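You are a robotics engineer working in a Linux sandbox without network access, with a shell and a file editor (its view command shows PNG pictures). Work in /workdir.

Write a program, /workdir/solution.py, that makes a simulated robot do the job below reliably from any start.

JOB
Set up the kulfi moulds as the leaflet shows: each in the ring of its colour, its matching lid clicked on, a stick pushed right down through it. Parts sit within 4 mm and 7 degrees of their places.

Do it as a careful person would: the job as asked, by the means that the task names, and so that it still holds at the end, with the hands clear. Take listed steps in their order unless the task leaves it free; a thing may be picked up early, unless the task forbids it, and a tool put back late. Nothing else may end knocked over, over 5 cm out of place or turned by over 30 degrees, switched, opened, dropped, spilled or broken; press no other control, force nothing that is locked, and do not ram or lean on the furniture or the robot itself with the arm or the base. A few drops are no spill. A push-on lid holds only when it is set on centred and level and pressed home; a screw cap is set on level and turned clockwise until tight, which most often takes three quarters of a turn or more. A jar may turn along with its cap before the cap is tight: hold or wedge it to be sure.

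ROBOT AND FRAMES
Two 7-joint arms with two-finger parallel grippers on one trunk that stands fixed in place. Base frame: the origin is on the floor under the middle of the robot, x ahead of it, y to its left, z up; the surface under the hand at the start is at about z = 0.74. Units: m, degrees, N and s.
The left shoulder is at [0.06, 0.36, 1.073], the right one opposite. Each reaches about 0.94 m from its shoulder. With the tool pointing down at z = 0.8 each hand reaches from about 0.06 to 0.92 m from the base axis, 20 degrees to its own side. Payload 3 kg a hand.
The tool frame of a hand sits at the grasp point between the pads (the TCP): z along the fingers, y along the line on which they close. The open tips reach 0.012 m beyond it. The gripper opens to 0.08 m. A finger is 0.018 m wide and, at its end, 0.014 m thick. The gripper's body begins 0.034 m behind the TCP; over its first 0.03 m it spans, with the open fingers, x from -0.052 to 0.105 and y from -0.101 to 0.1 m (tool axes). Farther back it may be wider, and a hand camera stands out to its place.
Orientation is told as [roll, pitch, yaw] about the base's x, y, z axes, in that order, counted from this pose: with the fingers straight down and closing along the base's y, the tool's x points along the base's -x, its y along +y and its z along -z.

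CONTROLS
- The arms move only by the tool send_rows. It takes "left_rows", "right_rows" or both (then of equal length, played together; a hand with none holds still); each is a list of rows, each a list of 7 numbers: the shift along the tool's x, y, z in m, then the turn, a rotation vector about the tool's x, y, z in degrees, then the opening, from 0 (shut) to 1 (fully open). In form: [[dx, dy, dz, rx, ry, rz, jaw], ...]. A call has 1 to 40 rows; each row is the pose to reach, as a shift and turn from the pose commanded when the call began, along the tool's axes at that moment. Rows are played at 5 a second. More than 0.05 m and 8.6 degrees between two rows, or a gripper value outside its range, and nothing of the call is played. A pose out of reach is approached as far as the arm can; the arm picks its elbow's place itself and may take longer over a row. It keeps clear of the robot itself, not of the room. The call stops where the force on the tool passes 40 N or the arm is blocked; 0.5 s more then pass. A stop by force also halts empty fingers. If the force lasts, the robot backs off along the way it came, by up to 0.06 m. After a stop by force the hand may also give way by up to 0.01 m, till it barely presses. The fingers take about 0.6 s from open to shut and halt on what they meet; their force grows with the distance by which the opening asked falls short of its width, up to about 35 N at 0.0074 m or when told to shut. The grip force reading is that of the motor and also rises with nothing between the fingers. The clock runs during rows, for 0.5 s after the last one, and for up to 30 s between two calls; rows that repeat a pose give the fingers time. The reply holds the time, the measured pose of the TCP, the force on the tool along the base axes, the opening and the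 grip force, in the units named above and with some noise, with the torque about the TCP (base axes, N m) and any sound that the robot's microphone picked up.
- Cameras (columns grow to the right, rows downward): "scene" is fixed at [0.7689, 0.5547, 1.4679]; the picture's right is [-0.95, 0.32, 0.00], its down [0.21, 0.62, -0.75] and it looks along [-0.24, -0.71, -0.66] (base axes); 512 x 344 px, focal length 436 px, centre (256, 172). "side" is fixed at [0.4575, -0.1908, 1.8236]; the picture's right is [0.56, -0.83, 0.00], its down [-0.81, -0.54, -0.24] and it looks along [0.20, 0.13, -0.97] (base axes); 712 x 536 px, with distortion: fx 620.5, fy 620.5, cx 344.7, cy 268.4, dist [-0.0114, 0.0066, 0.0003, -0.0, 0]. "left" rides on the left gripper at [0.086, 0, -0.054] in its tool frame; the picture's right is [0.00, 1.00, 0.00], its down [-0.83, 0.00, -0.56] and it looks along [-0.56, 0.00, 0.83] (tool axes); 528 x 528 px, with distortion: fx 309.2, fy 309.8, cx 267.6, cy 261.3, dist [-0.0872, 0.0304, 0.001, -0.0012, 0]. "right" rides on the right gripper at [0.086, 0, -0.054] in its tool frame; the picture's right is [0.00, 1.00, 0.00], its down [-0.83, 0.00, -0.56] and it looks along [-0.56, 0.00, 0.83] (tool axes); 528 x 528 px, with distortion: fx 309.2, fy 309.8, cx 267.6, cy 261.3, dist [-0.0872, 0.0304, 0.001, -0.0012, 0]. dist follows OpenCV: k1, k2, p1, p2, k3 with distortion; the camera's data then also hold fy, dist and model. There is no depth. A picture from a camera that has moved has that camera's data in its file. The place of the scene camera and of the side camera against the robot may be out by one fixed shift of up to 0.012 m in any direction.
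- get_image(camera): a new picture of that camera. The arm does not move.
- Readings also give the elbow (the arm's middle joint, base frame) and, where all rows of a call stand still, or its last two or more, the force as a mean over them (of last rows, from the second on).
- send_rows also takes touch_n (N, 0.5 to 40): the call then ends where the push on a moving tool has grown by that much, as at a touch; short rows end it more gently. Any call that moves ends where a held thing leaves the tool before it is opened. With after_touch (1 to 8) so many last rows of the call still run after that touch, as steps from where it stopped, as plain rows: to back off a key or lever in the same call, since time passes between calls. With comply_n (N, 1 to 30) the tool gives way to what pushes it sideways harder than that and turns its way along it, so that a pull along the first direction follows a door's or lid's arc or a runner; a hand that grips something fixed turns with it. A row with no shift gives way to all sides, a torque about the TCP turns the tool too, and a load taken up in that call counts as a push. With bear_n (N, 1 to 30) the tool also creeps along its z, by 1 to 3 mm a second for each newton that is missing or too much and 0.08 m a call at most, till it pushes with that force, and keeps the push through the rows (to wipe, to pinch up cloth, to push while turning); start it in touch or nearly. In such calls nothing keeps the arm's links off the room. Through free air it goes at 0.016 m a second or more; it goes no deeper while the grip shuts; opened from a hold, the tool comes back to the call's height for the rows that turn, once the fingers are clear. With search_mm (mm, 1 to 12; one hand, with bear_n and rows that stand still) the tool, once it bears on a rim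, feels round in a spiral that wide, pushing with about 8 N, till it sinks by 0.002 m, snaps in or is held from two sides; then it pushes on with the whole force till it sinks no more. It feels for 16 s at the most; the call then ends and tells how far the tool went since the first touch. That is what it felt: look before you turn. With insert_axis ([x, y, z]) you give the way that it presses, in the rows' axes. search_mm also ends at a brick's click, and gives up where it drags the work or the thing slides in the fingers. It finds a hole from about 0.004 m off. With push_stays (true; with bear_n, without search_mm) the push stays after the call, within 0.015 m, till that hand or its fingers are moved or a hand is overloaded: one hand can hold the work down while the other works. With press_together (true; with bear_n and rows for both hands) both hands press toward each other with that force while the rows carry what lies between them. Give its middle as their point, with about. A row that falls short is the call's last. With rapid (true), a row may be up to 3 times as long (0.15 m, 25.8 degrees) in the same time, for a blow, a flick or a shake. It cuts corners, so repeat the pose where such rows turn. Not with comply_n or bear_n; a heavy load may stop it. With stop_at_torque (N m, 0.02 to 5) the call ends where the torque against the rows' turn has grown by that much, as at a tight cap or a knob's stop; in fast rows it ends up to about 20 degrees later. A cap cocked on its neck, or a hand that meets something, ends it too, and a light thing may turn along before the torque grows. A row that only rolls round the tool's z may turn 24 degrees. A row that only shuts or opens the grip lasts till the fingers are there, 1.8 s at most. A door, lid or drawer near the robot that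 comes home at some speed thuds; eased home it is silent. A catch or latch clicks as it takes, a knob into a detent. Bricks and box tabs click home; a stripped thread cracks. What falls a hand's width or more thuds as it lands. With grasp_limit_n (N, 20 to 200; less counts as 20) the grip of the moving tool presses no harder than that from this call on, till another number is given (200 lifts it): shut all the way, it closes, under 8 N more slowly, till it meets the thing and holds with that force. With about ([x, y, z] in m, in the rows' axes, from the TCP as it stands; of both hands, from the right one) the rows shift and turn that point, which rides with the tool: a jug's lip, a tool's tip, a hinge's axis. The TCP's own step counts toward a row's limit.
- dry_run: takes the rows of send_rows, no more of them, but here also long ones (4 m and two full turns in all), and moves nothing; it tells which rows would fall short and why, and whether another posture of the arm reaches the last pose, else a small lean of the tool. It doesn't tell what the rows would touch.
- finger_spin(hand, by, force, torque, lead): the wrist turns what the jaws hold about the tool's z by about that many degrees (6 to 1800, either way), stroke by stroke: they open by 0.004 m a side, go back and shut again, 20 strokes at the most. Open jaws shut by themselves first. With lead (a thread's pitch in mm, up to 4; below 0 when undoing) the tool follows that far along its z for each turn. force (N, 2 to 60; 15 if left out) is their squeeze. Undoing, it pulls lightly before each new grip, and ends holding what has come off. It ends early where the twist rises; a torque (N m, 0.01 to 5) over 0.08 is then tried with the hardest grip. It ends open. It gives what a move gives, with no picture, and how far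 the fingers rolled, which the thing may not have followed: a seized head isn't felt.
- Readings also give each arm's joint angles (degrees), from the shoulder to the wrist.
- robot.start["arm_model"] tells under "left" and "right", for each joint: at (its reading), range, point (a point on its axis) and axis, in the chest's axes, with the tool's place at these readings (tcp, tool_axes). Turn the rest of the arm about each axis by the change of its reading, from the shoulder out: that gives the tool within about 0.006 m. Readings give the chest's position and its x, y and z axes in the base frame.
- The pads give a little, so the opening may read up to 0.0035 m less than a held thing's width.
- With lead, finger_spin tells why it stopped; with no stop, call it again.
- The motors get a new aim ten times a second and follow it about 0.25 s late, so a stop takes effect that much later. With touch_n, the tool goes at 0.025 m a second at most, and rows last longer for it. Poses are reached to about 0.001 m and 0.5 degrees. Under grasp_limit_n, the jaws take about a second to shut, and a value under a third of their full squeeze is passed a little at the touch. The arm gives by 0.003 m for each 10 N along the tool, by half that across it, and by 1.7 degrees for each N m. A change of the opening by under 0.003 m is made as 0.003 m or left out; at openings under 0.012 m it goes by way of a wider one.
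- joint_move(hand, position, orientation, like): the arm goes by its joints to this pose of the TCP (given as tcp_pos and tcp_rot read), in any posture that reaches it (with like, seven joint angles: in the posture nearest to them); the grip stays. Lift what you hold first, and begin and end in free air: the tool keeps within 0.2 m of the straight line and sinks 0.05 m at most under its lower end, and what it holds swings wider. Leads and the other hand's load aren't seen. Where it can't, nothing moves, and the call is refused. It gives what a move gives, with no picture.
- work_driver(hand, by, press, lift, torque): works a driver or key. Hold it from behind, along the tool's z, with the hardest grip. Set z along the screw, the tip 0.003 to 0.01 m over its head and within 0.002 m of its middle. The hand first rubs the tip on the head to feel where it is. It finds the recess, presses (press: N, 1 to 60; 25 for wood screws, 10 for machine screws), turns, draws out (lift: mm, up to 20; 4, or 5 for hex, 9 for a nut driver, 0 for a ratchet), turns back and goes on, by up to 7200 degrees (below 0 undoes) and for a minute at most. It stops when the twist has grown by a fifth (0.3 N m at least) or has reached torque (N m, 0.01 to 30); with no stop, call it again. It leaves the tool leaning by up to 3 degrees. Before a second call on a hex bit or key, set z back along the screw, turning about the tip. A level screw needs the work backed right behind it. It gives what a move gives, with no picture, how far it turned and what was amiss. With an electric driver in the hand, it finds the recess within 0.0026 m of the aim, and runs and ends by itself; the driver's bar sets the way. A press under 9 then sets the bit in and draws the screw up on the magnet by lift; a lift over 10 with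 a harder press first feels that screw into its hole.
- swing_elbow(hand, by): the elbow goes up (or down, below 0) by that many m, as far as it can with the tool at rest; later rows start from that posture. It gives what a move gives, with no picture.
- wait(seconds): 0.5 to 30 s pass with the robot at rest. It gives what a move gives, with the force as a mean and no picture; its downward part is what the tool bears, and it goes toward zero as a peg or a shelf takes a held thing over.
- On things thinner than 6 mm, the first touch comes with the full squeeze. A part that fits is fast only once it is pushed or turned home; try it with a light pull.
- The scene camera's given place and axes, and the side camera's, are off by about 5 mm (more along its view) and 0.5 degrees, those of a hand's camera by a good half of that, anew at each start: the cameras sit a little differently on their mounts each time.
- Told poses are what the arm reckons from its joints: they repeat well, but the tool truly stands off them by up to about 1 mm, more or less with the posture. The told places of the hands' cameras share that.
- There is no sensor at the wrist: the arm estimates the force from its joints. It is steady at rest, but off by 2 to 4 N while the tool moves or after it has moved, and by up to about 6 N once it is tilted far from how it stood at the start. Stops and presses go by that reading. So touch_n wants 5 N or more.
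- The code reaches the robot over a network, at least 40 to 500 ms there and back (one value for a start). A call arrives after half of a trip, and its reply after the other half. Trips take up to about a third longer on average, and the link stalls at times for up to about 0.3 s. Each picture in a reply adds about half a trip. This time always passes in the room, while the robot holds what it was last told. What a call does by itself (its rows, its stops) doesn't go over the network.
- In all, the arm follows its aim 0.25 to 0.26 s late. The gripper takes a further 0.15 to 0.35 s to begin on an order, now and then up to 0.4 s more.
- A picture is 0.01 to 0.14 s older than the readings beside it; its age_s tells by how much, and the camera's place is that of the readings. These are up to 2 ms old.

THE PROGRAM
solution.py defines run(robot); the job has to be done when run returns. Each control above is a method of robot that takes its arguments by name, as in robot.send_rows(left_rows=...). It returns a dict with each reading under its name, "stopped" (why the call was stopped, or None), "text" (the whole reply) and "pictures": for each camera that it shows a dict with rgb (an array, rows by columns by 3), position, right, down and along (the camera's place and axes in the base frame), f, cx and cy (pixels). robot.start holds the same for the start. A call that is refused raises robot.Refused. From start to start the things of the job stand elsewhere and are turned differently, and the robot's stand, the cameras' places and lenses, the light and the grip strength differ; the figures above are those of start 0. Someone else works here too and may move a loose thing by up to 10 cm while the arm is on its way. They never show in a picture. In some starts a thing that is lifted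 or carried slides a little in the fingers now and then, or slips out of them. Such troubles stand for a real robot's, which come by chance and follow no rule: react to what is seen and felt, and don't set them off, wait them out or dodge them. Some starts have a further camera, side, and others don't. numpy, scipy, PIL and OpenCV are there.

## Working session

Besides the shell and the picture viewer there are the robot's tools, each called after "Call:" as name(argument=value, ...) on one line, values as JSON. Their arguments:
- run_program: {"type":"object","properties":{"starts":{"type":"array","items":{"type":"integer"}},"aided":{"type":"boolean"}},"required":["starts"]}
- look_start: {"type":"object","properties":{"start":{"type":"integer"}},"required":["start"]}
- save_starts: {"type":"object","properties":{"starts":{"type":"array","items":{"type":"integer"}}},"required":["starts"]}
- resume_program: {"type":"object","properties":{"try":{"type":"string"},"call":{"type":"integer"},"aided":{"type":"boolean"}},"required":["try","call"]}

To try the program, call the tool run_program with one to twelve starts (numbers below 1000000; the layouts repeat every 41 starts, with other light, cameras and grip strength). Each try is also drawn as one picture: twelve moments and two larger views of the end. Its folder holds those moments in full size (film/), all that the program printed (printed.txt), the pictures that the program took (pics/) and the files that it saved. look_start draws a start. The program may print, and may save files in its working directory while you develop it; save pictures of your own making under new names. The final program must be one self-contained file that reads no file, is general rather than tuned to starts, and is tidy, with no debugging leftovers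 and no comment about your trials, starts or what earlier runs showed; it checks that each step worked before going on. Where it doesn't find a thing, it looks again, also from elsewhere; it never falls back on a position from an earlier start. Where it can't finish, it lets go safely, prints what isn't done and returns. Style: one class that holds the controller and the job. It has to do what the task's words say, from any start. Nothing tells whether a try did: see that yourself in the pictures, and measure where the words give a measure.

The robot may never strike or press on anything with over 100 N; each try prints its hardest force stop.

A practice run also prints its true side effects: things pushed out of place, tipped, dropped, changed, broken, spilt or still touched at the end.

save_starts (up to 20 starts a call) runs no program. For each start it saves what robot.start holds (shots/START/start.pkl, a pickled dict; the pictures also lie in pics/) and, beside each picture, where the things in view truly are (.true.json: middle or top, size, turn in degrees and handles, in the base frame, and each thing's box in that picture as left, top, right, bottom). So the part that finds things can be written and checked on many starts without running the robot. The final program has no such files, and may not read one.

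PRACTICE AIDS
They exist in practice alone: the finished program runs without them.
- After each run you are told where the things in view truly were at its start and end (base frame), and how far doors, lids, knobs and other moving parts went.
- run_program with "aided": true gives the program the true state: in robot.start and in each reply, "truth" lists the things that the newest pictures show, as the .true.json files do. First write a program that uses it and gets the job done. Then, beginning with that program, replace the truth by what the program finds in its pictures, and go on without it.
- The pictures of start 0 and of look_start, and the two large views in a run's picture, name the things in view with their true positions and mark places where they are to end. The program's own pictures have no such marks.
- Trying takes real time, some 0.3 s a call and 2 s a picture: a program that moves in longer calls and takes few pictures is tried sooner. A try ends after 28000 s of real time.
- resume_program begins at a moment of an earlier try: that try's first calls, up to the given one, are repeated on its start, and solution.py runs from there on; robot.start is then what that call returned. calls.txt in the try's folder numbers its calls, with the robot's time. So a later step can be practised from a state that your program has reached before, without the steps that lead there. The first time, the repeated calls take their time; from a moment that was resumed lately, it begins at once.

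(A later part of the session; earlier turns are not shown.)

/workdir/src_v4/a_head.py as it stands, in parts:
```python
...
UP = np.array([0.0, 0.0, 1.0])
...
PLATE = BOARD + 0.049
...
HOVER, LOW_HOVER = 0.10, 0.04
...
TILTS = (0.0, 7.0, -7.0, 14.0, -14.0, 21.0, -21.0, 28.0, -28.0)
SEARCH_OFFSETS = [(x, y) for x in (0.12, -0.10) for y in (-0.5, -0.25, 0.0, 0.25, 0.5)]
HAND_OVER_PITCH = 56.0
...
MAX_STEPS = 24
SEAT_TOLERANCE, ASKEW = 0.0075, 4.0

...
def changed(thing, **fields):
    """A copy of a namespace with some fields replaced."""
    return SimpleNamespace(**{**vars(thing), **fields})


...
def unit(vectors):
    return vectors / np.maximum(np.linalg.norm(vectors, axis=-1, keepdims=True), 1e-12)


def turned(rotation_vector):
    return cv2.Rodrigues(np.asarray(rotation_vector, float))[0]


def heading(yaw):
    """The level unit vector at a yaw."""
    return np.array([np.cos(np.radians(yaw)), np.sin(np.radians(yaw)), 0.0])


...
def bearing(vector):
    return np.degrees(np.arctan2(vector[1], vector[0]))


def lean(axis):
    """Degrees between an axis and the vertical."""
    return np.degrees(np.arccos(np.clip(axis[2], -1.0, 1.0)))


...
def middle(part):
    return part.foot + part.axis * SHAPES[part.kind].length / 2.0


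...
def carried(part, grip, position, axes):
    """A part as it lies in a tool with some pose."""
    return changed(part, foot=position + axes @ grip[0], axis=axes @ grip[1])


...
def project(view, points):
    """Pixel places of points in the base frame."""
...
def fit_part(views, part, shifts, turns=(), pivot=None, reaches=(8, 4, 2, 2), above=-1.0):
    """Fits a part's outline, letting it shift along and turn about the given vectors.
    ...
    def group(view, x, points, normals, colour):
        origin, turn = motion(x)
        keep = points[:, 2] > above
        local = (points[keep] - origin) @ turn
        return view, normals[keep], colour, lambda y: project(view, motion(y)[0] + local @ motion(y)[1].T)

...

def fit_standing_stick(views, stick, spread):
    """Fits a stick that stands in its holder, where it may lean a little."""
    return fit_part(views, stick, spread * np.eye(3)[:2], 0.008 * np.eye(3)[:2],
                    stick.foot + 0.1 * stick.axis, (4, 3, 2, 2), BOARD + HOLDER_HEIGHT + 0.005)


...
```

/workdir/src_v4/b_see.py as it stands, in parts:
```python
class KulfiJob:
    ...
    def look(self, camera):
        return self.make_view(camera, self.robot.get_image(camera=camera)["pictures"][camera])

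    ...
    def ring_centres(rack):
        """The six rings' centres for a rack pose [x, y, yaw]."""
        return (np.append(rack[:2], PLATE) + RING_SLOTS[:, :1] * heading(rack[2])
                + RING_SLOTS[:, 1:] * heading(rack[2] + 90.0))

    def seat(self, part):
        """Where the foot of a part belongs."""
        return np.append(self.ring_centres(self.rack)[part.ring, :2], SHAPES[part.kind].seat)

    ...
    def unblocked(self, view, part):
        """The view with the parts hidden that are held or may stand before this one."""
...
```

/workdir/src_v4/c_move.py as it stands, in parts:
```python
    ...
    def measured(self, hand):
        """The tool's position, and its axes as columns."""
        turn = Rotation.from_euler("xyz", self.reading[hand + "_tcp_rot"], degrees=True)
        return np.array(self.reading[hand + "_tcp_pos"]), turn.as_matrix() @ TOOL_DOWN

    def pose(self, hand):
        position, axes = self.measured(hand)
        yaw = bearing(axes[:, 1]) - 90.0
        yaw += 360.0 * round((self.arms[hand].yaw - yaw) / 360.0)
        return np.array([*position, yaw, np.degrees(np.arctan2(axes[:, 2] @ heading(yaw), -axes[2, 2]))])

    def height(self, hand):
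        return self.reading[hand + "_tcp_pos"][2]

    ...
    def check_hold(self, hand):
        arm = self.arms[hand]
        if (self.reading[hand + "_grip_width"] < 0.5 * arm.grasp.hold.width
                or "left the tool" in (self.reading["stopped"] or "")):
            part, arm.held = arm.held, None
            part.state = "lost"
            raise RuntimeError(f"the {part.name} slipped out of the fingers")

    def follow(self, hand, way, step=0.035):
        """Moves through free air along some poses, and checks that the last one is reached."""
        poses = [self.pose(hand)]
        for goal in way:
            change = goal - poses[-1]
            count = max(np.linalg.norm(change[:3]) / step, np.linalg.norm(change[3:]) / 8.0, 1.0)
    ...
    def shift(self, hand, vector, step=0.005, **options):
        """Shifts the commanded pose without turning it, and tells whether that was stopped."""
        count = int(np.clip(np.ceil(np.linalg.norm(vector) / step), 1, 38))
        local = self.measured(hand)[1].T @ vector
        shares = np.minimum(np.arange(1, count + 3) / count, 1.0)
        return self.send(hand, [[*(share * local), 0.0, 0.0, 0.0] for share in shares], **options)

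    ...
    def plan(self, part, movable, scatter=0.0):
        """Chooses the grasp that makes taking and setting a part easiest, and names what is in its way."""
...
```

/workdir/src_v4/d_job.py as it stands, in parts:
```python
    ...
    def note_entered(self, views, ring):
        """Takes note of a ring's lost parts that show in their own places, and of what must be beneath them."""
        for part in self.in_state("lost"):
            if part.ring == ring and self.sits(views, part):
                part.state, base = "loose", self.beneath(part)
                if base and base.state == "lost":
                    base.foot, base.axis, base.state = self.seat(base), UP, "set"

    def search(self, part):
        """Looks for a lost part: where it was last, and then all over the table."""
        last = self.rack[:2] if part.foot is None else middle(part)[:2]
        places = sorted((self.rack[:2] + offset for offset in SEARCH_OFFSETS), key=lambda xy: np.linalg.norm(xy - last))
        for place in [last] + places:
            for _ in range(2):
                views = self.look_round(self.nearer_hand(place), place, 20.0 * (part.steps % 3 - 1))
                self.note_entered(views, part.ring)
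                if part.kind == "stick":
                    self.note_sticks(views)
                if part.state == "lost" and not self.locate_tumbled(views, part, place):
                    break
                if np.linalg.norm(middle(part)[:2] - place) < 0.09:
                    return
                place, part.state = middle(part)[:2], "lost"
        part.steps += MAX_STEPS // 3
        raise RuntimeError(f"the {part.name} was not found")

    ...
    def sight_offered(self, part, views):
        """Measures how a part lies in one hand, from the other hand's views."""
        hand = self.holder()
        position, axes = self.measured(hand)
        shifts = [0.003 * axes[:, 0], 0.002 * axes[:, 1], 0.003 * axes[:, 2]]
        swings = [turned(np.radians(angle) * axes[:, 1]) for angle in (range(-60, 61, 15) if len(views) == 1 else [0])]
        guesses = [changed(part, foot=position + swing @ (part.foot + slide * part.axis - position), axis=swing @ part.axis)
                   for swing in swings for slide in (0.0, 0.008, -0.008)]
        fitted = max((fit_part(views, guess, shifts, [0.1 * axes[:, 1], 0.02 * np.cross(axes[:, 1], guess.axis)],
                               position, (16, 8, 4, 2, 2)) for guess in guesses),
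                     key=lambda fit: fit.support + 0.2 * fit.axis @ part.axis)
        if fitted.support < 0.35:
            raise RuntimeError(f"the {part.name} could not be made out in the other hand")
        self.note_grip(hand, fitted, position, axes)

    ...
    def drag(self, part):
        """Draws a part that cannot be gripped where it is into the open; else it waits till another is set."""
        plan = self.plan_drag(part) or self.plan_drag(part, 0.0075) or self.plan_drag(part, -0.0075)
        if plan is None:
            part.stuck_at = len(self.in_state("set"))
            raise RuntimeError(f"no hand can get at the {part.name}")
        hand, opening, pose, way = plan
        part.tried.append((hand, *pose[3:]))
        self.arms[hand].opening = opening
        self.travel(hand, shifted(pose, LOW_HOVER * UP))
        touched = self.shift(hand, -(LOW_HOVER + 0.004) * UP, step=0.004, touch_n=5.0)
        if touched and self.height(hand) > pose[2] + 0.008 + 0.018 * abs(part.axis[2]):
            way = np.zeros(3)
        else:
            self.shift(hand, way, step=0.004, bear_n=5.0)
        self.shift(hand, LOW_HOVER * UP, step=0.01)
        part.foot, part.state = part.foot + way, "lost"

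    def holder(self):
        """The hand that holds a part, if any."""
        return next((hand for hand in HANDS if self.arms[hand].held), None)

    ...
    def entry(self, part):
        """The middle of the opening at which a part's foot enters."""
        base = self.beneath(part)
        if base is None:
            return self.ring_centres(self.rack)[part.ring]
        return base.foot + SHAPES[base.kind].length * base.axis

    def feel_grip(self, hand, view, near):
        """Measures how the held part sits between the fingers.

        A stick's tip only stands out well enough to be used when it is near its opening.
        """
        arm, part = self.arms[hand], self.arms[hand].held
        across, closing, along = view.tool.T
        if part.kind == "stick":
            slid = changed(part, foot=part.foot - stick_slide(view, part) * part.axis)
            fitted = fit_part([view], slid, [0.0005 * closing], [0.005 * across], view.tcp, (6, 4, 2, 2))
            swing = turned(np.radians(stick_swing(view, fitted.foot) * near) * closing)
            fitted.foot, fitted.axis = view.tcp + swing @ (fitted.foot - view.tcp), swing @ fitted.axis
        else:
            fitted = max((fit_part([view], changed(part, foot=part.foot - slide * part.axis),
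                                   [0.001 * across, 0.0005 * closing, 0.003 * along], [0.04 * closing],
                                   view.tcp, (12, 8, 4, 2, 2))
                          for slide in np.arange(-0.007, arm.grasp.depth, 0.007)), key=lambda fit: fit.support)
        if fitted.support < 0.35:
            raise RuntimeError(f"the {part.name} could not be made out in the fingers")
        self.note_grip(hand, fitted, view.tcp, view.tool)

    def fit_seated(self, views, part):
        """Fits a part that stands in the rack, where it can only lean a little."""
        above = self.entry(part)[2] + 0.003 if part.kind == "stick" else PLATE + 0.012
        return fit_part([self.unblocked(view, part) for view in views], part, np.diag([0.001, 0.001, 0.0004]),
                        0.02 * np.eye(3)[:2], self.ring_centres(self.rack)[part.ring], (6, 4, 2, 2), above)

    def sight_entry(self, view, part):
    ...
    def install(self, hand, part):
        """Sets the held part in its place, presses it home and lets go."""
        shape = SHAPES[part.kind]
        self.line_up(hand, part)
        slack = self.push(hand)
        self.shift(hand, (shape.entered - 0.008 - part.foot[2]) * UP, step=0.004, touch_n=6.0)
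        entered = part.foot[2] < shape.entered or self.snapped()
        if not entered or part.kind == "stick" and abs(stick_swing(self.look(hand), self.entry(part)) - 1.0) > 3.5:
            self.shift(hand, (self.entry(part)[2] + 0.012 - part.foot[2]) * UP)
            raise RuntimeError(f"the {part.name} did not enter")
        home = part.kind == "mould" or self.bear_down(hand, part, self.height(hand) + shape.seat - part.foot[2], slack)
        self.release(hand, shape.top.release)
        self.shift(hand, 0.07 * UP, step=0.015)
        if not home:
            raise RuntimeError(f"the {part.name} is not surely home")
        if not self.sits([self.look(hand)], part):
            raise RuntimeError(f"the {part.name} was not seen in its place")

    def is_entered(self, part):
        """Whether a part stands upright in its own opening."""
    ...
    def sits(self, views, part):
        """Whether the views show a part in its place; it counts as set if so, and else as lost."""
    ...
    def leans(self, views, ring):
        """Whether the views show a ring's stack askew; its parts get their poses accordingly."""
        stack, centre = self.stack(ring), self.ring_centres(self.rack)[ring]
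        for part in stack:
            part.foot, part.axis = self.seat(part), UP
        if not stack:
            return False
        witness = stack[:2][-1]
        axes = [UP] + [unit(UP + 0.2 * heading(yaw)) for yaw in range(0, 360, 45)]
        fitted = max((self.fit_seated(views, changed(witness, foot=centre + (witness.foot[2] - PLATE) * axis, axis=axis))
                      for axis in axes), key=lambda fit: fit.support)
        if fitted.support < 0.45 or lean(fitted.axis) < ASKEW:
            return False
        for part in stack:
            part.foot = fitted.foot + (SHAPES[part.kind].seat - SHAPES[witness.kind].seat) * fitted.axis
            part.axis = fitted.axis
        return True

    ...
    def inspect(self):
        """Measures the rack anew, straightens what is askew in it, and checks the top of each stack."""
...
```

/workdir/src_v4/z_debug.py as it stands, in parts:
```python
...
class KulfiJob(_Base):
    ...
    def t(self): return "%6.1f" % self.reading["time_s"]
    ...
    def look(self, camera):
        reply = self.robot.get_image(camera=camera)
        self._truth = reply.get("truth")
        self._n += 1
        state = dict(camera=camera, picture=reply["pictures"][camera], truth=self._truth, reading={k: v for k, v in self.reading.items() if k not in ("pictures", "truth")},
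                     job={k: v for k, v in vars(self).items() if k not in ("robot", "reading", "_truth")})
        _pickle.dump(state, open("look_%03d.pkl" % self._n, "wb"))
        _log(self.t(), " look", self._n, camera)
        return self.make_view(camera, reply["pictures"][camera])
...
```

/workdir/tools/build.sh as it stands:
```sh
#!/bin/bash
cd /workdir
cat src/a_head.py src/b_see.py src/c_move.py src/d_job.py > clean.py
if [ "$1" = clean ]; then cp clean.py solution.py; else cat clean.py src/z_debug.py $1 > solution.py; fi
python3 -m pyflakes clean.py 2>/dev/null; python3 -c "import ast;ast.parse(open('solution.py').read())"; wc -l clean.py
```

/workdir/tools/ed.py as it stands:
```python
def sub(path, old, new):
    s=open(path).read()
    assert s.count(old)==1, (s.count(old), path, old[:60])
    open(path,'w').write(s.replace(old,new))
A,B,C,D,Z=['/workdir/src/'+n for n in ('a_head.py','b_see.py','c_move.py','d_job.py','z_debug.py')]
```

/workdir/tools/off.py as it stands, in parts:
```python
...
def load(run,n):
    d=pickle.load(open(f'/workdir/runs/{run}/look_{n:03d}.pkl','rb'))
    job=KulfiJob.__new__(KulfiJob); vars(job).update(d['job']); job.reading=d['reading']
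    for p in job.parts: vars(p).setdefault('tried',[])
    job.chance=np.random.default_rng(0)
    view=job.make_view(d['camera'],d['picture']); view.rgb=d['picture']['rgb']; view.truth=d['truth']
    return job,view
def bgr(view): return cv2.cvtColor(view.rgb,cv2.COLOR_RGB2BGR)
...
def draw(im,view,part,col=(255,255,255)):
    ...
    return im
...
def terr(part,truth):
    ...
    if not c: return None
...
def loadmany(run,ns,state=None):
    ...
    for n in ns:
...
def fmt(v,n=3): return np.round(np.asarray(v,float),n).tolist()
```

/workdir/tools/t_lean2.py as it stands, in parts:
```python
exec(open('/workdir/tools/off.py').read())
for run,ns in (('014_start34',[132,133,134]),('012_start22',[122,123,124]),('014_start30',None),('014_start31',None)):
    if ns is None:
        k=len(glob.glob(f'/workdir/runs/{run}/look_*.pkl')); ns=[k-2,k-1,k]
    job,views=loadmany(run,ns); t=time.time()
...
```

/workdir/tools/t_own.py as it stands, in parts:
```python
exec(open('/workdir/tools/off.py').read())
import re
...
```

```bash
cd /workdir && cat > /tmp/e1.py <<'EOF'
exec(open('tools/ed.py').read())
sub(D, '''        touched = self.shift(hand, -(LOW_HOVER + 0.004) * UP, step=0.004, touch_n=5.0)
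        if touched and self.height(hand) > pose[2] + 0.008 + 0.018 * abs(part.axis[2]):
            way = np.zeros(3)
        else:
            self.shift(hand, way, step=0.004, bear_n=5.0)
        self.shift(hand, LOW_HOVER * UP, step=0.01)
        part.foot, part.state = part.foot + way, "lost"
''', '''        part.state = "lost"
        touched = self.shift(hand, -(LOW_HOVER + 0.007) * UP, step=0.004, touch_n=5.0)
        if touched and self.height(hand) < pose[2] + 0.008 + 0.018 * abs(part.axis[2]):
            self.shift(hand, -0.0014 * UP)
            self.shift(hand, way, step=0.004, touch_n=9.0)
            part.foot = part.foot + 0.5 * (self.measured(hand)[0] - pose[:3]) * [1.0, 1.0, 0.0]
        self.shift(hand, LOW_HOVER * UP, step=0.01)
''')
EOF
python3 /tmp/e1.py && tools/build.sh clean && cat > tools/t_lean5.py <<'EOF'
exec(open('/workdir/tools/off.py').read())
job,views=loadmany('016_start42',[165,166,167])
ring=1
stack=job.stack(ring); centre=job.ring_centres(job.rack)[ring]
for p in stack: p.foot,p.axis=job.seat(p),UP
print([t for t in views[-1].truth if 'yellow' in t['name']])
for w in stack:
  for k in (0.2,0.3):
    for yaw in range(0,360,45):
        axis=unit(UP+k*heading(yaw))
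        f=job.fit_seated(views,changed(w,foot=centre+(w.foot[2]-PLATE)*axis,axis=axis))
        if f.support>0.25: print(w.kind,k,yaw,'%.2f'%f.support,round(lean(f.axis)),round(bearing(f.axis)),fmt(terr(f,views[-1].truth),1))
w=stack[1]; axis=unit(UP+0.27*heading(110))
g=changed(w,foot=centre+(w.foot[2]-PLATE)*axis,axis=axis)
ims=[]
for v in views:
    im=draw(bgr(v),v,g); c=project(v,middle(g)).astype(int); u=job.unblocked(v,g); im[u.hidden>0]//=2
    ims.append(cv2.resize(np.pad(im,((90,90),(90,90),(0,0)))[c[1]:c[1]+180,c[0]:c[0]+180],None,fx=3,fy=3))
cv2.imwrite('/workdir/view/t.png',np.hstack(ims))
EOF
python3 tools/t_lean5.py
```

```text
1869 clean.py
[{'name': 'yellow mould', 'centre': [0.652, 0.039, 0.795], 'size': [0.044, 0.044, 0.075], 'yaw': 2.0, 'tilt': 15, 'foot_top_z': [0.752, 0.838]}, {'name': 'yellow mould lid', 'centre': [0.648, 0.05, 0.835], 'size': [0.05, 0.05, 0.025], 'yaw': 51.0, 'tilt': 15, 'foot_top_z': [0.813, 0.856]}]
mould 0.3 180 0.27 16 180 [-0.5, 0.8, -2.2]
mould 0.3 270 0.27 17 -89 [-2.2, 1.5, -2.3]
mould 0.3 315 0.32 18 -44 [-1.8, 1.1, -2.2]
lid 0.2 90 0.44 12 92 [1.9, 0.8, -1.6]
lid 0.2 180 0.26 10 180 [-3.1, -10.3, -2.0]
lid 0.3 90 0.43 14 93 [1.7, 0.7, -1.3]
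stick 0.2 90 0.37 11 95 [-0.2, -2.3, -1.9]
stick 0.2 180 0.26 11 -180 [-3.8, -6.4, -2.0]
stick 0.3 90 0.71 16 97 [-1.0, -0.8, -2.4]
stick 0.3 135 0.27 17 132 [-3.5, -1.0, -2.5]
stick 0.3 180 0.29 17 -179 [-6.3, -6.7, -2.6]
```

```bash
cd /workdir && cat > tools/t_lean6.py <<'EOF'
exec(open('/workdir/tools/off.py').read())
def fs(job,views,part,turn,zs,reaches):
    above = PLATE + 0.012
    return fit_part([job.unblocked(view, part) for view in views], part, np.diag([0.001, 0.001, zs]),
                        turn * np.eye(3)[:2], job.ring_centres(job.rack)[part.ring], reaches, above)
cases=[('016_start42',[165,166,167]),('014_start34',[132,133,134]),('012_start22',[122,123,124]),('016_start43',None),('016_start41',None)]
for run,ns in cases:
    k=len(glob.glob(f'/workdir/runs/{run}/look_*.pkl'))
    if not k: continue
    job,views=loadmany(run,ns or [k-2,k-1,k])
    for ring in range(6):
        stack=job.stack(ring); centre=job.ring_centres(job.rack)[ring]
        if not stack: continue
        for p in stack: p.foot,p.axis=job.seat(p),UP
        w=stack[:2][-1]; out=[]
        tt=[t['tilt'] for t in views[-1].truth if t['name']==job.order[ring]+' mould']
        for turn,zs,re in ((0.02,0.0004,(6,4,2,2)),(0.08,0.001,(8,6,4,2,2)),(0.15,0.002,(10,8,6,4,2,2))):
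            axes = [UP] + [unit(UP + 0.22 * heading(yaw)) for yaw in range(0, 360, 45)]
            fits=[fs(job,views,changed(w,foot=centre+(w.foot[2]-PLATE)*a,axis=a),turn,zs,re) for a in axes]
            f=max(fits,key=lambda f:f.support)
            out.append('%.2f/%2.0f/%4.0f (up %.2f)'%(f.support,lean(f.axis),bearing(f.axis),fits[0].support))
        print(run,ring,w.kind,tt,' | '.join(out))
EOF
python3 tools/t_lean6.py
```

```text
016_start42 0 lid [0] 0.83/ 0/  12 (up 0.83) | 0.82/ 0/ -19 (up 0.82) | 0.83/ 0/ -35 (up 0.83)
016_start42 1 lid [15] 0.44/12/  92 (up 0.26) | 0.73/15/ 105 (up 0.24) | 0.76/15/ 106 (up 0.15)
016_start42 2 lid [0] 0.73/ 0/ -19 (up 0.73) | 0.74/ 0/  -7 (up 0.74) | 0.74/ 0/  -2 (up 0.74)
016_start42 3 lid [0] 0.76/ 1/  72 (up 0.76) | 0.77/ 1/  89 (up 0.77) | 0.77/ 1/  91 (up 0.77)
016_start42 4 lid [0] 0.87/ 0/  42 (up 0.87) | 0.89/ 0/  26 (up 0.89) | 0.89/ 0/  28 (up 0.89)
016_start42 5 lid [0] 0.78/ 0/  23 (up 0.78) | 0.80/ 1/  26 (up 0.80) | 0.81/ 1/  28 (up 0.81)
014_start34 0 lid [16] 0.82/14/ -88 (up 0.24) | 0.92/15/ -90 (up 0.34) | 0.92/15/ -90 (up 0.91)
014_start34 1 lid [0] 0.82/ 1/  93 (up 0.82) | 0.84/ 1/ 102 (up 0.84) | 0.84/ 1/ 104 (up 0.84)
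014_start34 2 lid [0] 0.80/ 0/-138 (up 0.80) | 0.81/ 0/-101 (up 0.81) | 0.81/ 0/ -76 (up 0.80)
014_start34 3 lid [0] 0.89/ 0/  75 (up 0.89) | 0.89/ 0/  71 (up 0.89) | 0.90/ 0/  33 (up 0.89)
014_start34 4 lid [0] 0.85/ 0/ -16 (up 0.85) | 0.87/ 0/ -12 (up 0.87) | 0.88/ 0/ -14 (up 0.88)
014_start34 5 lid [0] 0.75/ 0/ -53 (up 0.75) | 0.76/ 0/ -58 (up 0.76) | 0.76/ 0/ -64 (up 0.76)
012_start22 0 lid [0] 0.00/ 0/   0 (up 0.00) | 0.00/ 0/   0 (up 0.00) | 0.00/ 0/   0 (up 0.00)
012_start22 1 lid [13] 0.80/14/-104 (up 0.34) | 0.82/14/-106 (up 0.13) | 0.85/14/-106 (up 0.15)
012_start22 2 lid [0] 0.76/ 0/-149 (up 0.76) | 0.80/ 0/-151 (up 0.79) | 0.80/ 0/-147 (up 0.78)
012_start22 3 lid [0] 0.00/ 0/   0 (up 0.00) | 0.00/ 0/   0 (up 0.00) | 0.00/ 0/   0 (up 0.00)
012_start22 4 lid [0] 0.00/ 0/   0 (up 0.00) | 0.00/ 0/   0 (up 0.00) | 0.00/ 0/   0 (up 0.00)
012_start22 5 lid [0] 0.85/ 0/-104 (up 0.85) | 0.85/ 0/-113 (up 0.85) | 0.84/ 0/-123 (up 0.84)
016_start43 0 lid [0] 0.72/ 0/ 177 (up 0.72) | 0.72/ 0/-145 (up 0.72) | 0.72/ 0/-132 (up 0.72)
016_start43 1 lid [4] 0.67/ 2/ -86 (up 0.67) | 0.77/ 3/ -84 (up 0.76) | 0.77/ 3/ -86 (up 0.76)
016_start43 2 lid [0] 0.72/ 0/ 107 (up 0.72) | 0.73/ 0/-175 (up 0.73) | 0.72/ 0/-169 (up 0.72)
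016_start43 3 lid [0] 0.75/ 1/  76 (up 0.75) | 0.75/ 1/  92 (up 0.75) | 0.76/ 1/ 106 (up 0.75)
016_start43 4 lid [0] 0.82/ 0/  70 (up 0.82) | 0.85/ 0/  90 (up 0.85) | 0.85/ 0/  91 (up 0.85)
016_start43 5 lid [0] 0.71/ 0/  36 (up 0.71) | 0.72/ 0/  44 (up 0.72) | 0.72/ 0/  45 (up 0.72)
016_start41 0 lid [0] 0.69/ 0/  87 (up 0.69) | 0.69/ 0/  58 (up 0.69) | 0.69/ 0/ -33 (up 0.67)
016_start41 1 lid [0] 0.74/ 0/  61 (up 0.74) | 0.77/ 1/  57 (up 0.77) | 0.77/ 0/  51 (up 0.77)
016_start41 2 lid [0] 0.75/ 0/  78 (up 0.75) | 0.75/ 0/  60 (up 0.74) | 0.75/ 0/  59 (up 0.74)
016_start41 3 lid [0] 0.79/ 0/  47 (up 0.79) | 0.79/ 0/  80 (up 0.79) | 0.79/ 0/  99 (up 0.79)
016_start41 4 lid [0] 0.85/ 0/  68 (up 0.85) | 0.84/ 0/  61 (up 0.84) | 0.83/ 0/  59 (up 0.83)
016_start41 5 lid [0] 0.74/ 0/ -28 (up 0.74) | 0.75/ 0/ -12 (up 0.75) | 0.75/ 0/  -7 (up 0.75)
```

View /workdir/view/t.png

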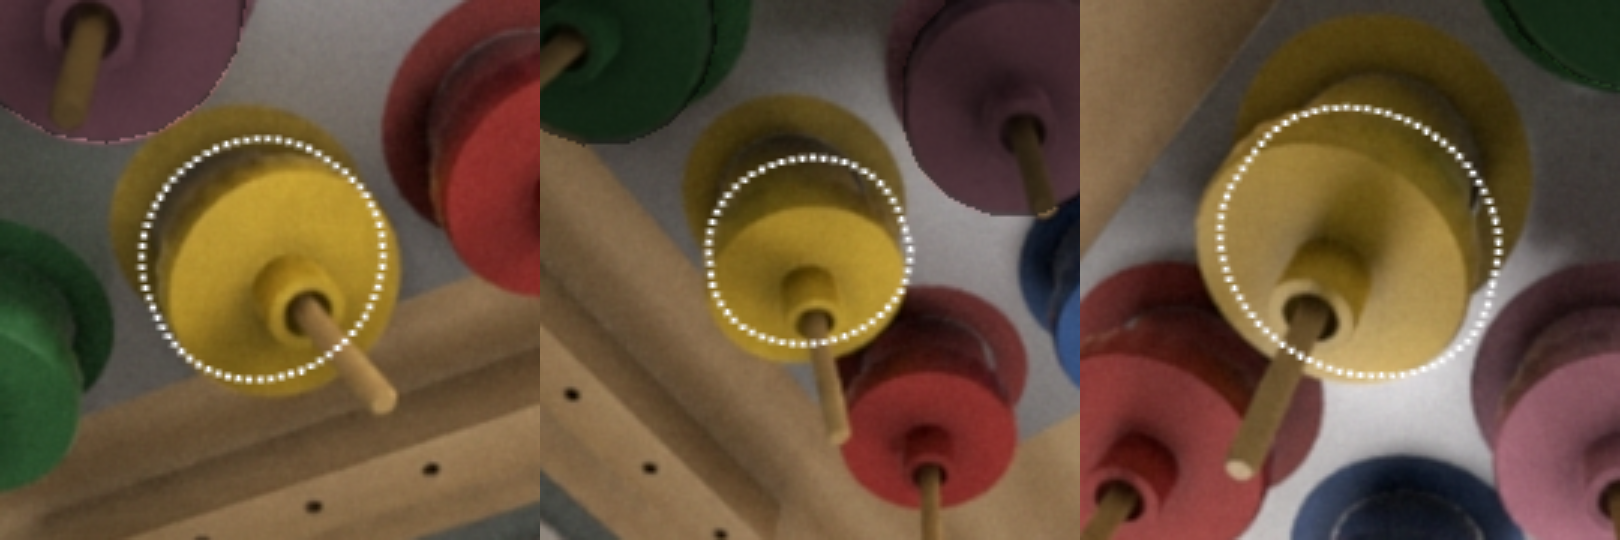

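```bash
cd /workdir && cat > /tmp/e2.py <<'EOF'
exec(open('tools/ed.py').read())
sub(D, '''    def fit_seated(self, views, part):
        """Fits a part that stands in the rack, where it can only lean a little."""
        above = self.entry(part)[2] + 0.003 if part.kind == "stick" else PLATE + 0.012
        return fit_part([self.unblocked(view, part) for view in views], part, np.diag([0.001, 0.001, 0.0004]),
                        0.02 * np.eye(3)[:2], self.ring_centres(self.rack)[part.ring], (6, 4, 2, 2), above)
''', '''    def fit_seated(self, views, part, play=1.0, reaches=(6, 4, 2, 2)):
        """Fits a part that stands in the rack, where it can lean and rise by some play."""
        above = self.entry(part)[2] + 0.003 if part.kind == "stick" else PLATE + 0.012
        return fit_part([self.unblocked(view, part) for view in views], part, np.diag([0.001, 0.001, 0.0004 * play]),
                        0.02 * play * np.eye(3)[:2], self.ring_centres(self.rack)[part.ring], reaches, above)
''')
sub(D, '''        axes = [UP] + [unit(UP + 0.2 * heading(yaw)) for yaw in range(0, 360, 45)]
        fitted = max((self.fit_seated(views, changed(witness, foot=centre + (witness.foot[2] - PLATE) * axis, axis=axis))
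                      for axis in axes), key=lambda fit: fit.support)
''', '''        guesses = [changed(witness, foot=centre + (witness.foot[2] - PLATE) * axis, axis=axis)
                   for axis in [UP] + [unit(UP + 0.22 * heading(yaw)) for yaw in range(0, 360, 45)]]
        fitted = max((self.fit_seated(views, guess, 6.0, (10, 8, 6, 4, 2, 2)) for guess in guesses),
                     key=lambda fit: fit.support)
''')
sub(D, '''        if not self.sits([self.look(hand)], part):
            raise RuntimeError(f"the {part.name} was not seen in its place")
''', '''        if not self.sits([self.look(hand)], part):
            part.state = "set"
            self.inspect()
''')
EOF
python3 /tmp/e2.py && tools/build.sh clean && cat > tools/t_off.py <<'EOF'
exec(open('/workdir/tools/off.py').read())
import re
for log in sorted(glob.glob('/workdir/runs/01[456]_*/log.txt')):
    run=log.split('/')[-2]; n=None
    for line in open(log):
        m=re.search(r' look (\d+)',line)
        if m: n=int(m.group(1))
        if line.startswith('OFFERED 1'):
            job,view=load(run,n); hand=job.holder(); part=job.arms[hand].held
            position,axes=job.measured(hand)
            shifts = [0.003 * axes[:, 0], 0.002 * axes[:, 1], 0.003 * axes[:, 2]]
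            res=[]
            for angle in range(-60,61,15):
                swing=turned(np.radians(angle) * axes[:, 1])
                fits=[]
                for slide in (0,0.008,-0.008):
                    g=changed(part, foot=position + swing @ (part.foot + slide * part.axis - position), axis=swing @ part.axis)
                    fits.append(fit_part([view], g, shifts, [0.1 * axes[:, 1], 0.02 * np.cross(axes[:, 1], g.axis)], position, (16, 8, 4, 2, 2)))
                res.append(max(fits,key=lambda f:f.support))
            def d(f):
                e=terr(f,view.truth); return '%.2f sw%3.0f e%s'%(f.support,np.degrees(np.arccos(np.clip(f.axis@part.axis,-1,1))),'  ?' if e is None else '%3.0f'%np.linalg.norm(e))
            far=[f for f in res if f.axis@part.axis<0.97]
            print(run,n,part.kind,'| plain',d(res[4]),'| swung',d(max(far,key=lambda f:f.support)),flush=True)
EOF
python3 tools/t_off.py
```

```text
1871 clean.py
014_start15 149 stick | plain 0.81 sw  1 e  4 | swung 0.40 sw 39 e 13
014_start17 18 mould | plain 0.84 sw  3 e  3 | swung 0.29 sw 59 e 26
014_start17 31 mould | plain 0.63 sw  4 e  3 | swung 0.30 sw 73 e 14
014_start17 59 mould | plain 0.64 sw  4 e  7 | swung 0.31 sw 68 e 13
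014_start17 129 stick | plain 0.78 sw  1 e  1 | swung 0.34 sw 53 e 53
014_start17 130 stick | plain 0.79 sw  0 e  1 | swung 0.34 sw 55 e 51
014_start17 131 stick | plain 0.78 sw  0 e  2 | swung 0.42 sw 56 e 51
014_start17 170 stick | plain 0.83 sw  5 e  1 | swung 0.32 sw 62 e  9
014_start28 105 stick | plain 0.89 sw  0 e  2 | swung 0.32 sw 21 e 12
014_start28 119 stick | plain 0.78 sw  2 e  3 | swung 0.46 sw 35 e  6
014_start29 49 mould | plain 0.75 sw  4 e  5 | swung 0.30 sw 72 e 19
014_start30 78 stick | plain 0.82 sw  4 e  2 | swung 0.35 sw 34 e 27
014_start33 127 stick | plain 0.85 sw  3 e  2 | swung 0.84 sw 44 e 31
014_start33 168 stick | plain 0.85 sw  3 e  3 | swung 0.51 sw 21 e 11
014_start34 18 mould | plain 0.82 sw  3 e  2 | swung 0.33 sw 41 e 17
014_start34 128 stick | plain 0.88 sw  0 e  2 | swung 0.38 sw 30 e  8
015_start17 29 mould | plain 0.80 sw  4 e  5 | swung 0.32 sw 68 e 12
015_start17 72 mould | plain 0.67 sw  4 e  6 | swung 0.33 sw 70 e 23
015_start17 132 stick | plain 0.98 sw  1 e  1 | swung 0.83 sw 35 e 31
015_start17 146 stick | plain 0.85 sw  2 e  3 | swung 0.34 sw 68 e 14
015_start22 24 mould | plain 0.77 sw  3 e  4 | swung 0.33 sw 68 e 21
015_start22 131 stick | plain 0.48 sw  4 e 29 | swung 0.67 sw 26 e  5
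015_start23 83 stick | plain 0.89 sw  6 e  2 | swung 0.47 sw 50 e 34
015_start24 95 lid | plain 0.93 sw  1 e  2 | swung 0.38 sw 38 e  7
015_start24 168 stick | plain 0.85 sw  2 e  1 | swung 0.45 sw 28 e 16
015_start29 116 stick | plain 0.87 sw  0 e  1 | swung 0.40 sw 20 e 10
015_start33 94 stick | plain 0.81 sw  4 e  1 | swung 0.45 sw 28 e 14
015_start33 108 stick | plain 0.81 sw  5 e  2 | swung 0.37 sw 63 e 46
015_start34 32 mould | plain 0.72 sw  7 e  4 | swung 0.41 sw 60 e 22
015_start34 40 mould | plain 0.73 sw  4 e  5 | swung 0.34 sw 74 e 18
015_start34 170 stick | plain 0.87 sw  2 e  1 | swung 0.45 sw 26 e 16
015_start35 97 stick | plain 0.70 sw  2 e  2 | swung 0.40 sw 27 e 16
015_start35 100 stick | plain 0.79 sw  1 e  1 | swung 0.43 sw 28 e  9
015_start35 103 stick | plain 0.81 sw  0 e  3 | swung 0.38 sw 27 e 11
015_start35 111 stick | plain 0.87 sw  1 e  2 | swung 0.31 sw 60 e 14
015_start36 119 stick | plain 0.88 sw  2 e  2 | swung 0.36 sw 73 e 10
015_start37 46 mould | plain 0.71 sw  3 e  4 | swung 0.42 sw 73 e 21
015_start37 59 mould | plain 0.55 sw  4 e  3 | swung 0.35 sw 64 e 31
015_start37 131 stick | plain 0.83 sw  2 e  1 | swung 0.31 sw 37 e 12
015_start39 21 mould | plain 0.80 sw  4 e  5 | swung 0.38 sw 75 e 21
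015_start39 123 stick | plain 0.84 sw  2 e  2 | swung 0.40 sw 51 e 17
015_start39 149 stick | plain 0.84 sw  0 e  4 | swung 0.52 sw 45 e 12
016_start22 21 mould | plain 0.86 sw  4 e  2 | swung 0.26 sw 52 e 17
016_start22 42 mould | plain 0.71 sw  3 e  6 | swung 0.37 sw 67 e 12
016_start22 112 stick | plain 0.80 sw  2 e  6 | swung 0.77 sw 43 e 33
016_start22 132 stick | plain 0.89 sw  1 e  3 | swung 0.36 sw 61 e 18
016_start24 69 mould | plain 0.67 sw  3 e  4 | swung 0.38 sw 75 e 17
016_start24 146 stick | plain 0.86 sw  3 e  1 | swung 0.47 sw 20 e 13
016_start34 34 mould | plain 0.76 sw  4 e  3 | swung 0.37 sw 16 e  4
016_start34 115 stick | plain 0.96 sw  1 e  1 | swung 0.33 sw 73 e  8
016_start34 152 stick | plain 0.67 sw  1 e  4 | swung 0.48 sw 30 e  6
016_start36 113 stick | plain 0.76 sw  0 e  4 | swung 0.48 sw 29 e  8
016_start36 166 stick | plain 0.81 sw  2 e  0 | swung 0.46 sw 44 e 29
016_start38 43 mould | plain 0.80 sw  4 e  3 | swung 0.34 sw 17 e  2
016_start38 125 stick | plain 0.85 sw  1 e  1 | swung 0.29 sw 64 e 16
016_start41 31 mould | plain 0.65 sw  5 e  6 | swung 0.32 sw 71 e 19
016_start42 135 stick | plain 0.67 sw  1 e  7 | swung 0.83 sw 38 e 32
016_start42 136 stick | plain 0.18 sw  2 e 34 | swung 0.86 sw 20 e 56
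016_start42 137 stick | plain 0.20 sw  1 e 59 | swung 0.74 sw 59 e  2
016_start42 158 stick | plain 0.83 sw  0 e  2 | swung 0.43 sw 43 e 16
016_start43 36 mould | plain 0.71 sw  4 e  3 | swung 0.33 sw 74 e 21
016_start43 49 mould | plain 0.72 sw  4 e  4 | swung 0.32 sw 68 e 13
016_start43 108 stick | plain 0.73 sw  1 e  2 | swung 0.61 sw 40 e 25
016_start43 153 stick | plain 0.84 sw  3 e  3 | swung 0.49 sw 16 e 12
016_start44 29 mould | plain 0.80 sw  3 e  4 | swung 0.40 sw 61 e 15
016_start44 62 mould | plain 0.79 sw  3 e  1 | swung 0.41 sw 67 e 24
016_start44 145 stick | plain 0.83 sw  1 e  2 | swung 0.34 sw 76 e  9
016_start45 23 mould | plain 0.62 sw  5 e  2 | swung 0.38 sw 64 e 22
016_start45 104 lid | plain 0.45 sw  8 e 13 | swung 0.51 sw 19 e 12
016_start45 105 lid | plain 0.44 sw  8 e 14 | swung 0.53 sw 33 e 16
016_start45 106 lid | plain 0.56 sw  2 e 13 | swung 0.47 sw 17 e 13
016_start45 147 stick | plain 0.70 sw  1 e  3 | swung 0.33 sw 38 e 23
```

```bash
cd /workdir && grep -v " send " runs/016_start45/log.txt | sed -n '/look 101 /,/look 116 /p' | cut -c1-200; cat > /tmp/v.py <<'EOF'
exec(open('/workdir/tools/off.py').read())
ims=[]
for n in (102,103,104,105,106,107):
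    job,v=load('016_start45',n); h=job.holder()
    p=job.arms[h].held if h else [q for q in job.parts if q.kind=='lid' and lean(q.axis)>30][0]
    im=draw(bgr(v),v,p); c=project(v,middle(p)).astype(int)
    ims.append(cv2.resize(np.pad(im,((120,120),(120,120),(0,0)))[c[1]:c[1]+240,c[0]:c[0]+240],None,fx=2,fy=2))
cv2.imwrite('/workdir/view/t.png',np.vstack([np.hstack(ims[:3]),np.hstack(ims[3:])]))
EOF
python3 /tmp/v.py
```

```text
 684.4  look 101 right
SITS green ring's stick True support 0.90 [-0.1, 0.1, 0.0] lean 0.6 err [-0.3, 0.2, 0.5] true tilt 1
PLAN yellow ring's lid right BASE depth 0.009 aside 0.0 yaw 127 tilt 0 pitch 166   0.8s
 690.6  look 102 right
SIGHT True support 0.86 yellow ring's lid loose [0.8206, -0.1311, 0.7613] lean 159 az 78 err [-1.4, 6.9, -11.7] true tilt 36
 692.5  look 103 right
SIGHT True support 0.62 yellow ring's lid loose [0.8209, -0.1315, 0.7626] lean 160 az 81 err [-1.1, 6.5, -10.4] true tilt 36
HANDOVER
 711.1  look 104 left
OFFERED 1 support 0.51 yellow ring's lid held [0.4672, 0.0171, 0.9464] lean 102 az 91 err [-1.8, 12.1, -1.6] true tilt 118
 711.1 SETBACK the yellow ring's lid has shifted in the fingers
HANDOVER
 717.2 PARKED left [38.0, 9.0, -18.0, 110.0, 29.0, 76.0, -126.0] -> [-7.0, -34.0, -8.0, 155.0, -6.0, 60.0, -10.0] [0.4003, 0.4511, 1.0503, 0.1, 0.0]  
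 723.8  look 105 left
OFFERED 1 support 0.53 yellow ring's lid held [0.4664, 0.0195, 0.9556] lean 66 az 91 err [-1.6, 13.5, 8.6] true tilt 120
 723.8 SETBACK the yellow ring's lid has shifted in the fingers
HANDOVER
 729.9 PARKED left [40.0, 9.0, -20.0, 112.0, 29.0, 75.0, -127.0] -> [-5.0, -34.0, -9.0, 155.0, -6.0, 60.0, -10.0] [0.4006, 0.4505, 1.0491, -0.1002, 0.1]  
 736.4  look 106 left
OFFERED 1 support 0.56 yellow ring's lid held [0.4644, 0.017, 0.948] lean 78 az 90 err [-3.6, 12.0, 2.0] true tilt 111
 739.6  look 107 left
OFFERED 2 support 0.42 yellow ring's lid held [0.4686, 0.0159, 0.9517] lean 71 az 90 err [0.6, 10.9, 5.7] true tilt 111
SIGHT True support 0.42 yellow ring's lid held [0.4686, 0.0159, 0.9517] lean 71 az 90 err [0.6, 10.9, 5.7] true tilt 111
 741.7  look 108 left
OFFERED 2 support 0.38 yellow ring's lid held [0.4695, 0.0177, 0.953] lean 67 az 89 err [1.5, 12.7, 7.0] true tilt 111
SIGHT True support 0.37 yellow ring's lid held [0.4695, 0.0177, 0.953] lean 67 az 89 err [1.5, 12.7, 7.0] true tilt 111
 750.7 SETBACK the fingers did not close on the yellow ring's lid
ASIDE yellow ring's lid
 755.4 PARKED left [36.0, 5.0, -19.0, 144.0, 97.0, 71.0, -147.0] -> [-32.0, -35.0, 17.0, 154.0, 11.0, 60.0, -25.0] [0.4002, 0.451, 1.0503, -0.3, -0.0]  
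 770.9  look 109 right
 774.1  look 110 right
 777.4  look 111 right
SITS yellow ring's lid False support 0.20 [-220.6, -127.1, -57.1] lean 143.1 err [0.4, 4.1, 1.6] true tilt 0
SEARCHED yellow ring's lid loose [0.4747, -0.1346, 0.7543] lean 1 az 84 err [-0.3, 0.4, 2.3] true tilt 0 11s
PLAN yellow ring's lid right top depth 0.0115 aside 0.0 yaw 30 tilt 0 pitch 1   0.3s
 781.9  look 112 right
SIGHT True support 0.99 yellow ring's lid loose [0.4754, -0.1341, 0.7526] lean 0 az 0 err [0.4, 0.9, 0.7] true tilt 0
 783.9  look 113 right
SIGHT True support 0.86 yellow ring's lid loose [0.4756, -0.1342, 0.7526] lean 0 az 0 err [0.6, 0.8, 0.7] true tilt 0
 795.9  look 114 right
GRIP yellow ring's lid support 0.92 dfoot [0.7, 0.2, -1.0] dpitch -0.6 lean 1.1 err [-0.5, 0.1, 1.1] true tilt 0
ENTRY yellow ring's lid True [0.7011, -0.0097, 0.8298] moved [-0.0, 0.4, -0.1] support 0.74 err [-0.4, -0.2, 0.3] true tilt 0
 797.8  look 115 right
GRIP yellow ring's lid support 0.85 dfoot [-0.0, 0.1, -0.0] dpitch -0.2 lean 1.2 err [0.3, 0.7, 0.5] true tilt 0
BORE yellow ring's lid True home 0.8458
 815.7  look 116 right
```

View /workdir/view/t.png

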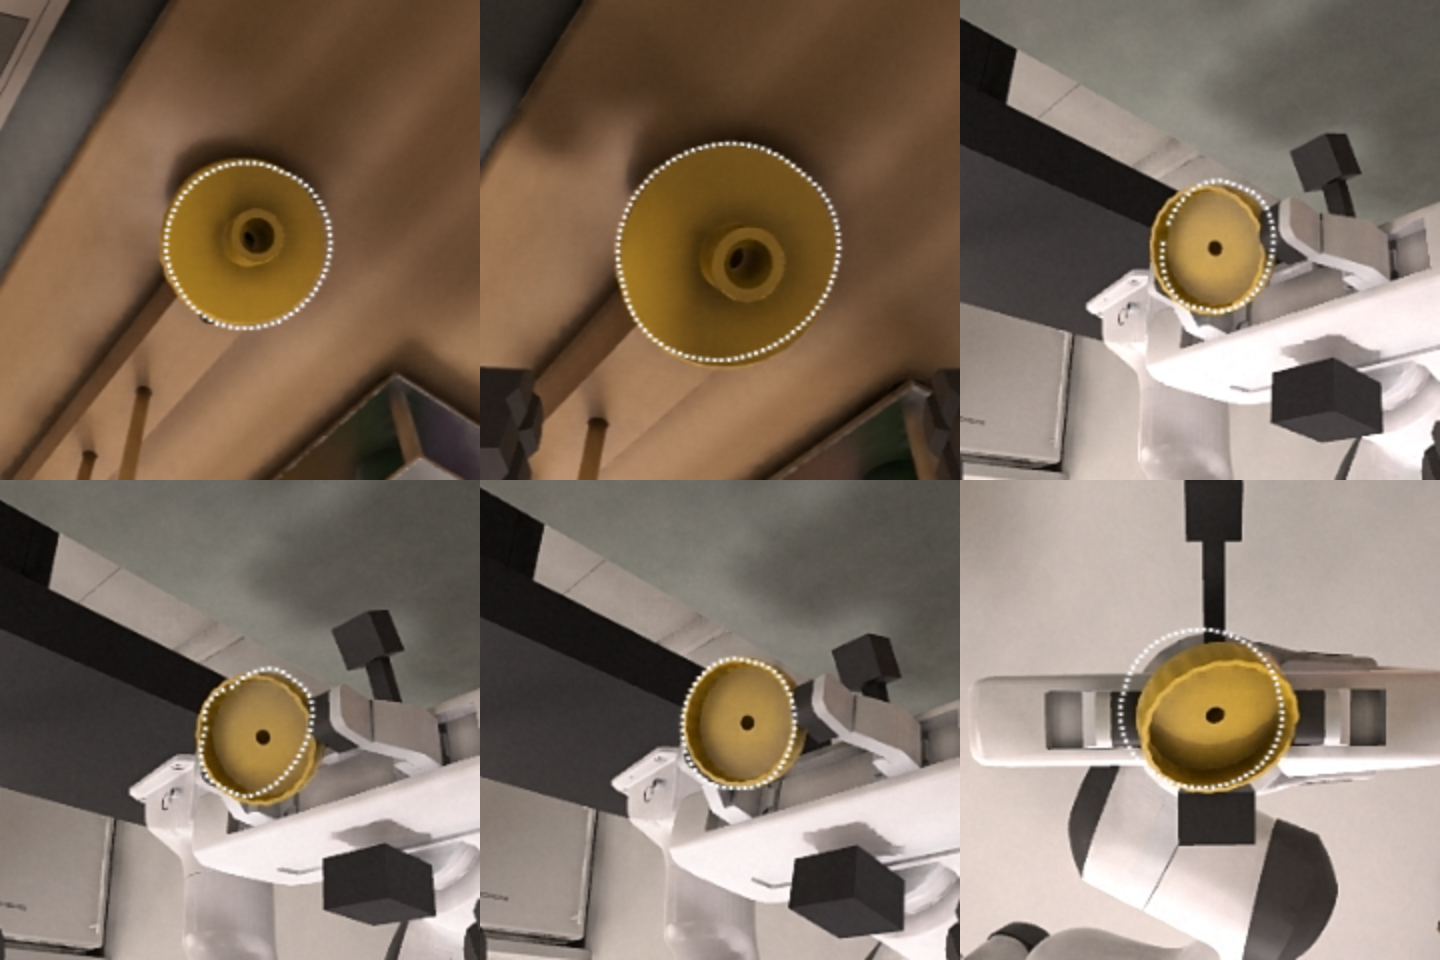

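```bash
cd /workdir && cat > /tmp/e3.py <<'EOF'
exec(open('tools/ed.py').read())
sub(D, '''        """Measures how a part lies in one hand, from the other hand's views."""
        hand = self.holder()
        position, axes = self.measured(hand)
        shifts = [0.003 * axes[:, 0], 0.002 * axes[:, 1], 0.003 * axes[:, 2]]
        swings = [turned(np.radians(angle) * axes[:, 1]) for angle in (range(-60, 61, 15) if len(views) == 1 else [0])]
        guesses = [changed(part, foot=position + swing @ (part.foot + slide * part.axis - position), axis=swing @ part.axis)
                   for swing in swings for slide in (0.0, 0.008, -0.008)]
        fitted = max((fit_part(views, guess, shifts, [0.1 * axes[:, 1], 0.02 * np.cross(axes[:, 1], guess.axis)],
                               position, (16, 8, 4, 2, 2)) for guess in guesses),
                     key=lambda fit: fit.support + 0.2 * fit.axis @ part.axis)
        if fitted.support < 0.35:
''', '''        """Measures from the other hand's views how a part lies in one hand, where it may have swung round."""
        hand = self.holder()
        position, axes = self.measured(hand)

        def fit(angle, slide):
            swing = turned(np.radians(angle) * axes[:, 1])
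            guess = carried(part, (part.foot + slide * part.axis - position, part.axis), position, swing)
            return fit_part(views, guess, (axes * [0.003, 0.002, 0.003]).T,
                            [0.1 * axes[:, 1], 0.02 * np.cross(axes[:, 1], guess.axis)], position, (16, 8, 4, 2, 2))

        slides = (0.0, 0.008, -0.008)
        fitted = best_fit(fit(0.0, slide) for slide in slides)
        if fitted.support < 0.54 and len(views) == 1:
            fitted = best_fit(itertools.starmap(fit, itertools.product(range(-60, 61, 15), slides)))
        if fitted.support < 0.35:
''')
sub(D, '''            fitted = max((fit_part([view], changed(part, foot=part.foot - slide * part.axis),
                                   [0.001 * across, 0.0005 * closing, 0.003 * along], [0.04 * closing],
                                   view.tcp, (12, 8, 4, 2, 2))
                          for slide in np.arange(-0.007, arm.grasp.depth, 0.007)), key=lambda fit: fit.support)
''', '''            fitted = best_fit(fit_part([view], changed(part, foot=part.foot - slide * part.axis),
                                       [0.001 * across, 0.0005 * closing, 0.003 * along], [0.04 * closing],
                                       view.tcp, (12, 8, 4, 2, 2))
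                              for slide in np.arange(-0.007, arm.grasp.depth, 0.007))
''')
sub(D, '''        fitted = max((self.fit_seated(views, guess, 6.0, (10, 8, 6, 4, 2, 2)) for guess in guesses),
                     key=lambda fit: fit.support)
''', '''        fitted = best_fit(self.fit_seated(views, guess, 6.0, (10, 8, 6, 4, 2, 2)) for guess in guesses)
''')
sub(A, '''def fit_standing_stick(''', '''def best_fit(fits):
    return max(fits, key=lambda fit: fit.support)


def fit_standing_stick(''')
sub(D, '''                self.note_entered(views, part.ring)
''', '''                if np.linalg.norm(self.seat(part)[:2] - place) < 0.12:
                    self.note_entered(views, part.ring)
''')
sub(A, '''SEARCH_OFFSETS = [(x, y) for x in (0.12, -0.10) for y in (-0.5, -0.25, 0.0, 0.25, 0.5)]''',
 '''SEARCH_OFFSETS = [(0.0, 0.0)] + [(x, y) for x in (0.12, -0.10) for y in (-0.5, -0.25, 0.0, 0.25, 0.5)]''')
sub(A, "SEAT_TOLERANCE, ASKEW = 0.0075, 4.0", "SEAT_TOLERANCE, ASKEW = 0.0075, 3.5")
EOF
python3 /tmp/e3.py && tools/build.sh && cat > /tmp/t.py <<'EOF'
exec(open('/workdir/tools/off.py').read())
for run,n in (('016_start42',135),('015_start22',131),('016_start43',108),('016_start43',36)):
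    job,view=load(run,n); part=job.arms[job.holder()].held; a=part.axis.copy()
    job.sight_offered(part,[view]); print(run,n,fmt(terr(part,view.truth),1),np.degrees(np.arccos(a@part.axis)))
job,views=loadmany('016_start42',[165,166,167])
for r in range(6): print(job.leans(views,r), end=' ')
p=job.stack(1)[-1]; print(lean(p.axis), fmt(terr(p,views[-1].truth),1)); g=job.plan(p,[]); print(g and (g.hand,g.yaw,g.tilt))
EOF
python3 /tmp/t.py; rm -rf runs/00[1-9]_*/look_*.pkl runs/010_*/look_*.pkl runs/01[23]_*/pics runs/00*/pics; df -h . | tail -1; du -sh runs/* | sort -h | tail -3; du -sh runs/016_start42/*/ 
```

```text
1879 clean.py
016_start42 135 [0.7, -4.8, 5.2] 1.3091827973065266
015_start22 131 [-2.2, 3.1, -2.5] 26.05065132331268
016_start43 108 [-0.1, -1.4, -1.1] 0.7350443396224506
016_start43 36 [-0.3, 2.0, -1.5] 3.929448723743976
False True False False False False 14.755263092362142 [1.1, 1.2, 1.6]
('left', np.float64(-40.0), np.float64(0.0))
/dev/vda        252G   49G   34G  60% /
2.9G	runs/014_start17
3.3G	runs/015_start34
3.5G	runs/014_start34
2.7M	runs/016_start42/film/
87M	runs/016_start42/pics/
```

```bash
cd /workdir && sed -i 's/if k not in ("robot", "reading", "_truth")/if k not in ("robot", "reading", "_truth", "side_views")/' src/z_debug.py && tools/build.sh && rm -f runs/015_*/look_*.pkl; for r in runs/014_*; do case $r in *start34|*start30) ;; *) rm -f $r/look_*.pkl;; esac; done; df -h . | tail -1; tail -3 solution.py
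```

```text
1879 clean.py
/dev/vda        252G   28G   55G  34% /
        return super().attempt(logged, *arguments)
    def run(self):
        t = _time.time(); super().run(); _log(self.t(), "END", [p.name for p in self.parts if p.state != "set"], "%.0fs real" % (_time.time() - t))
```

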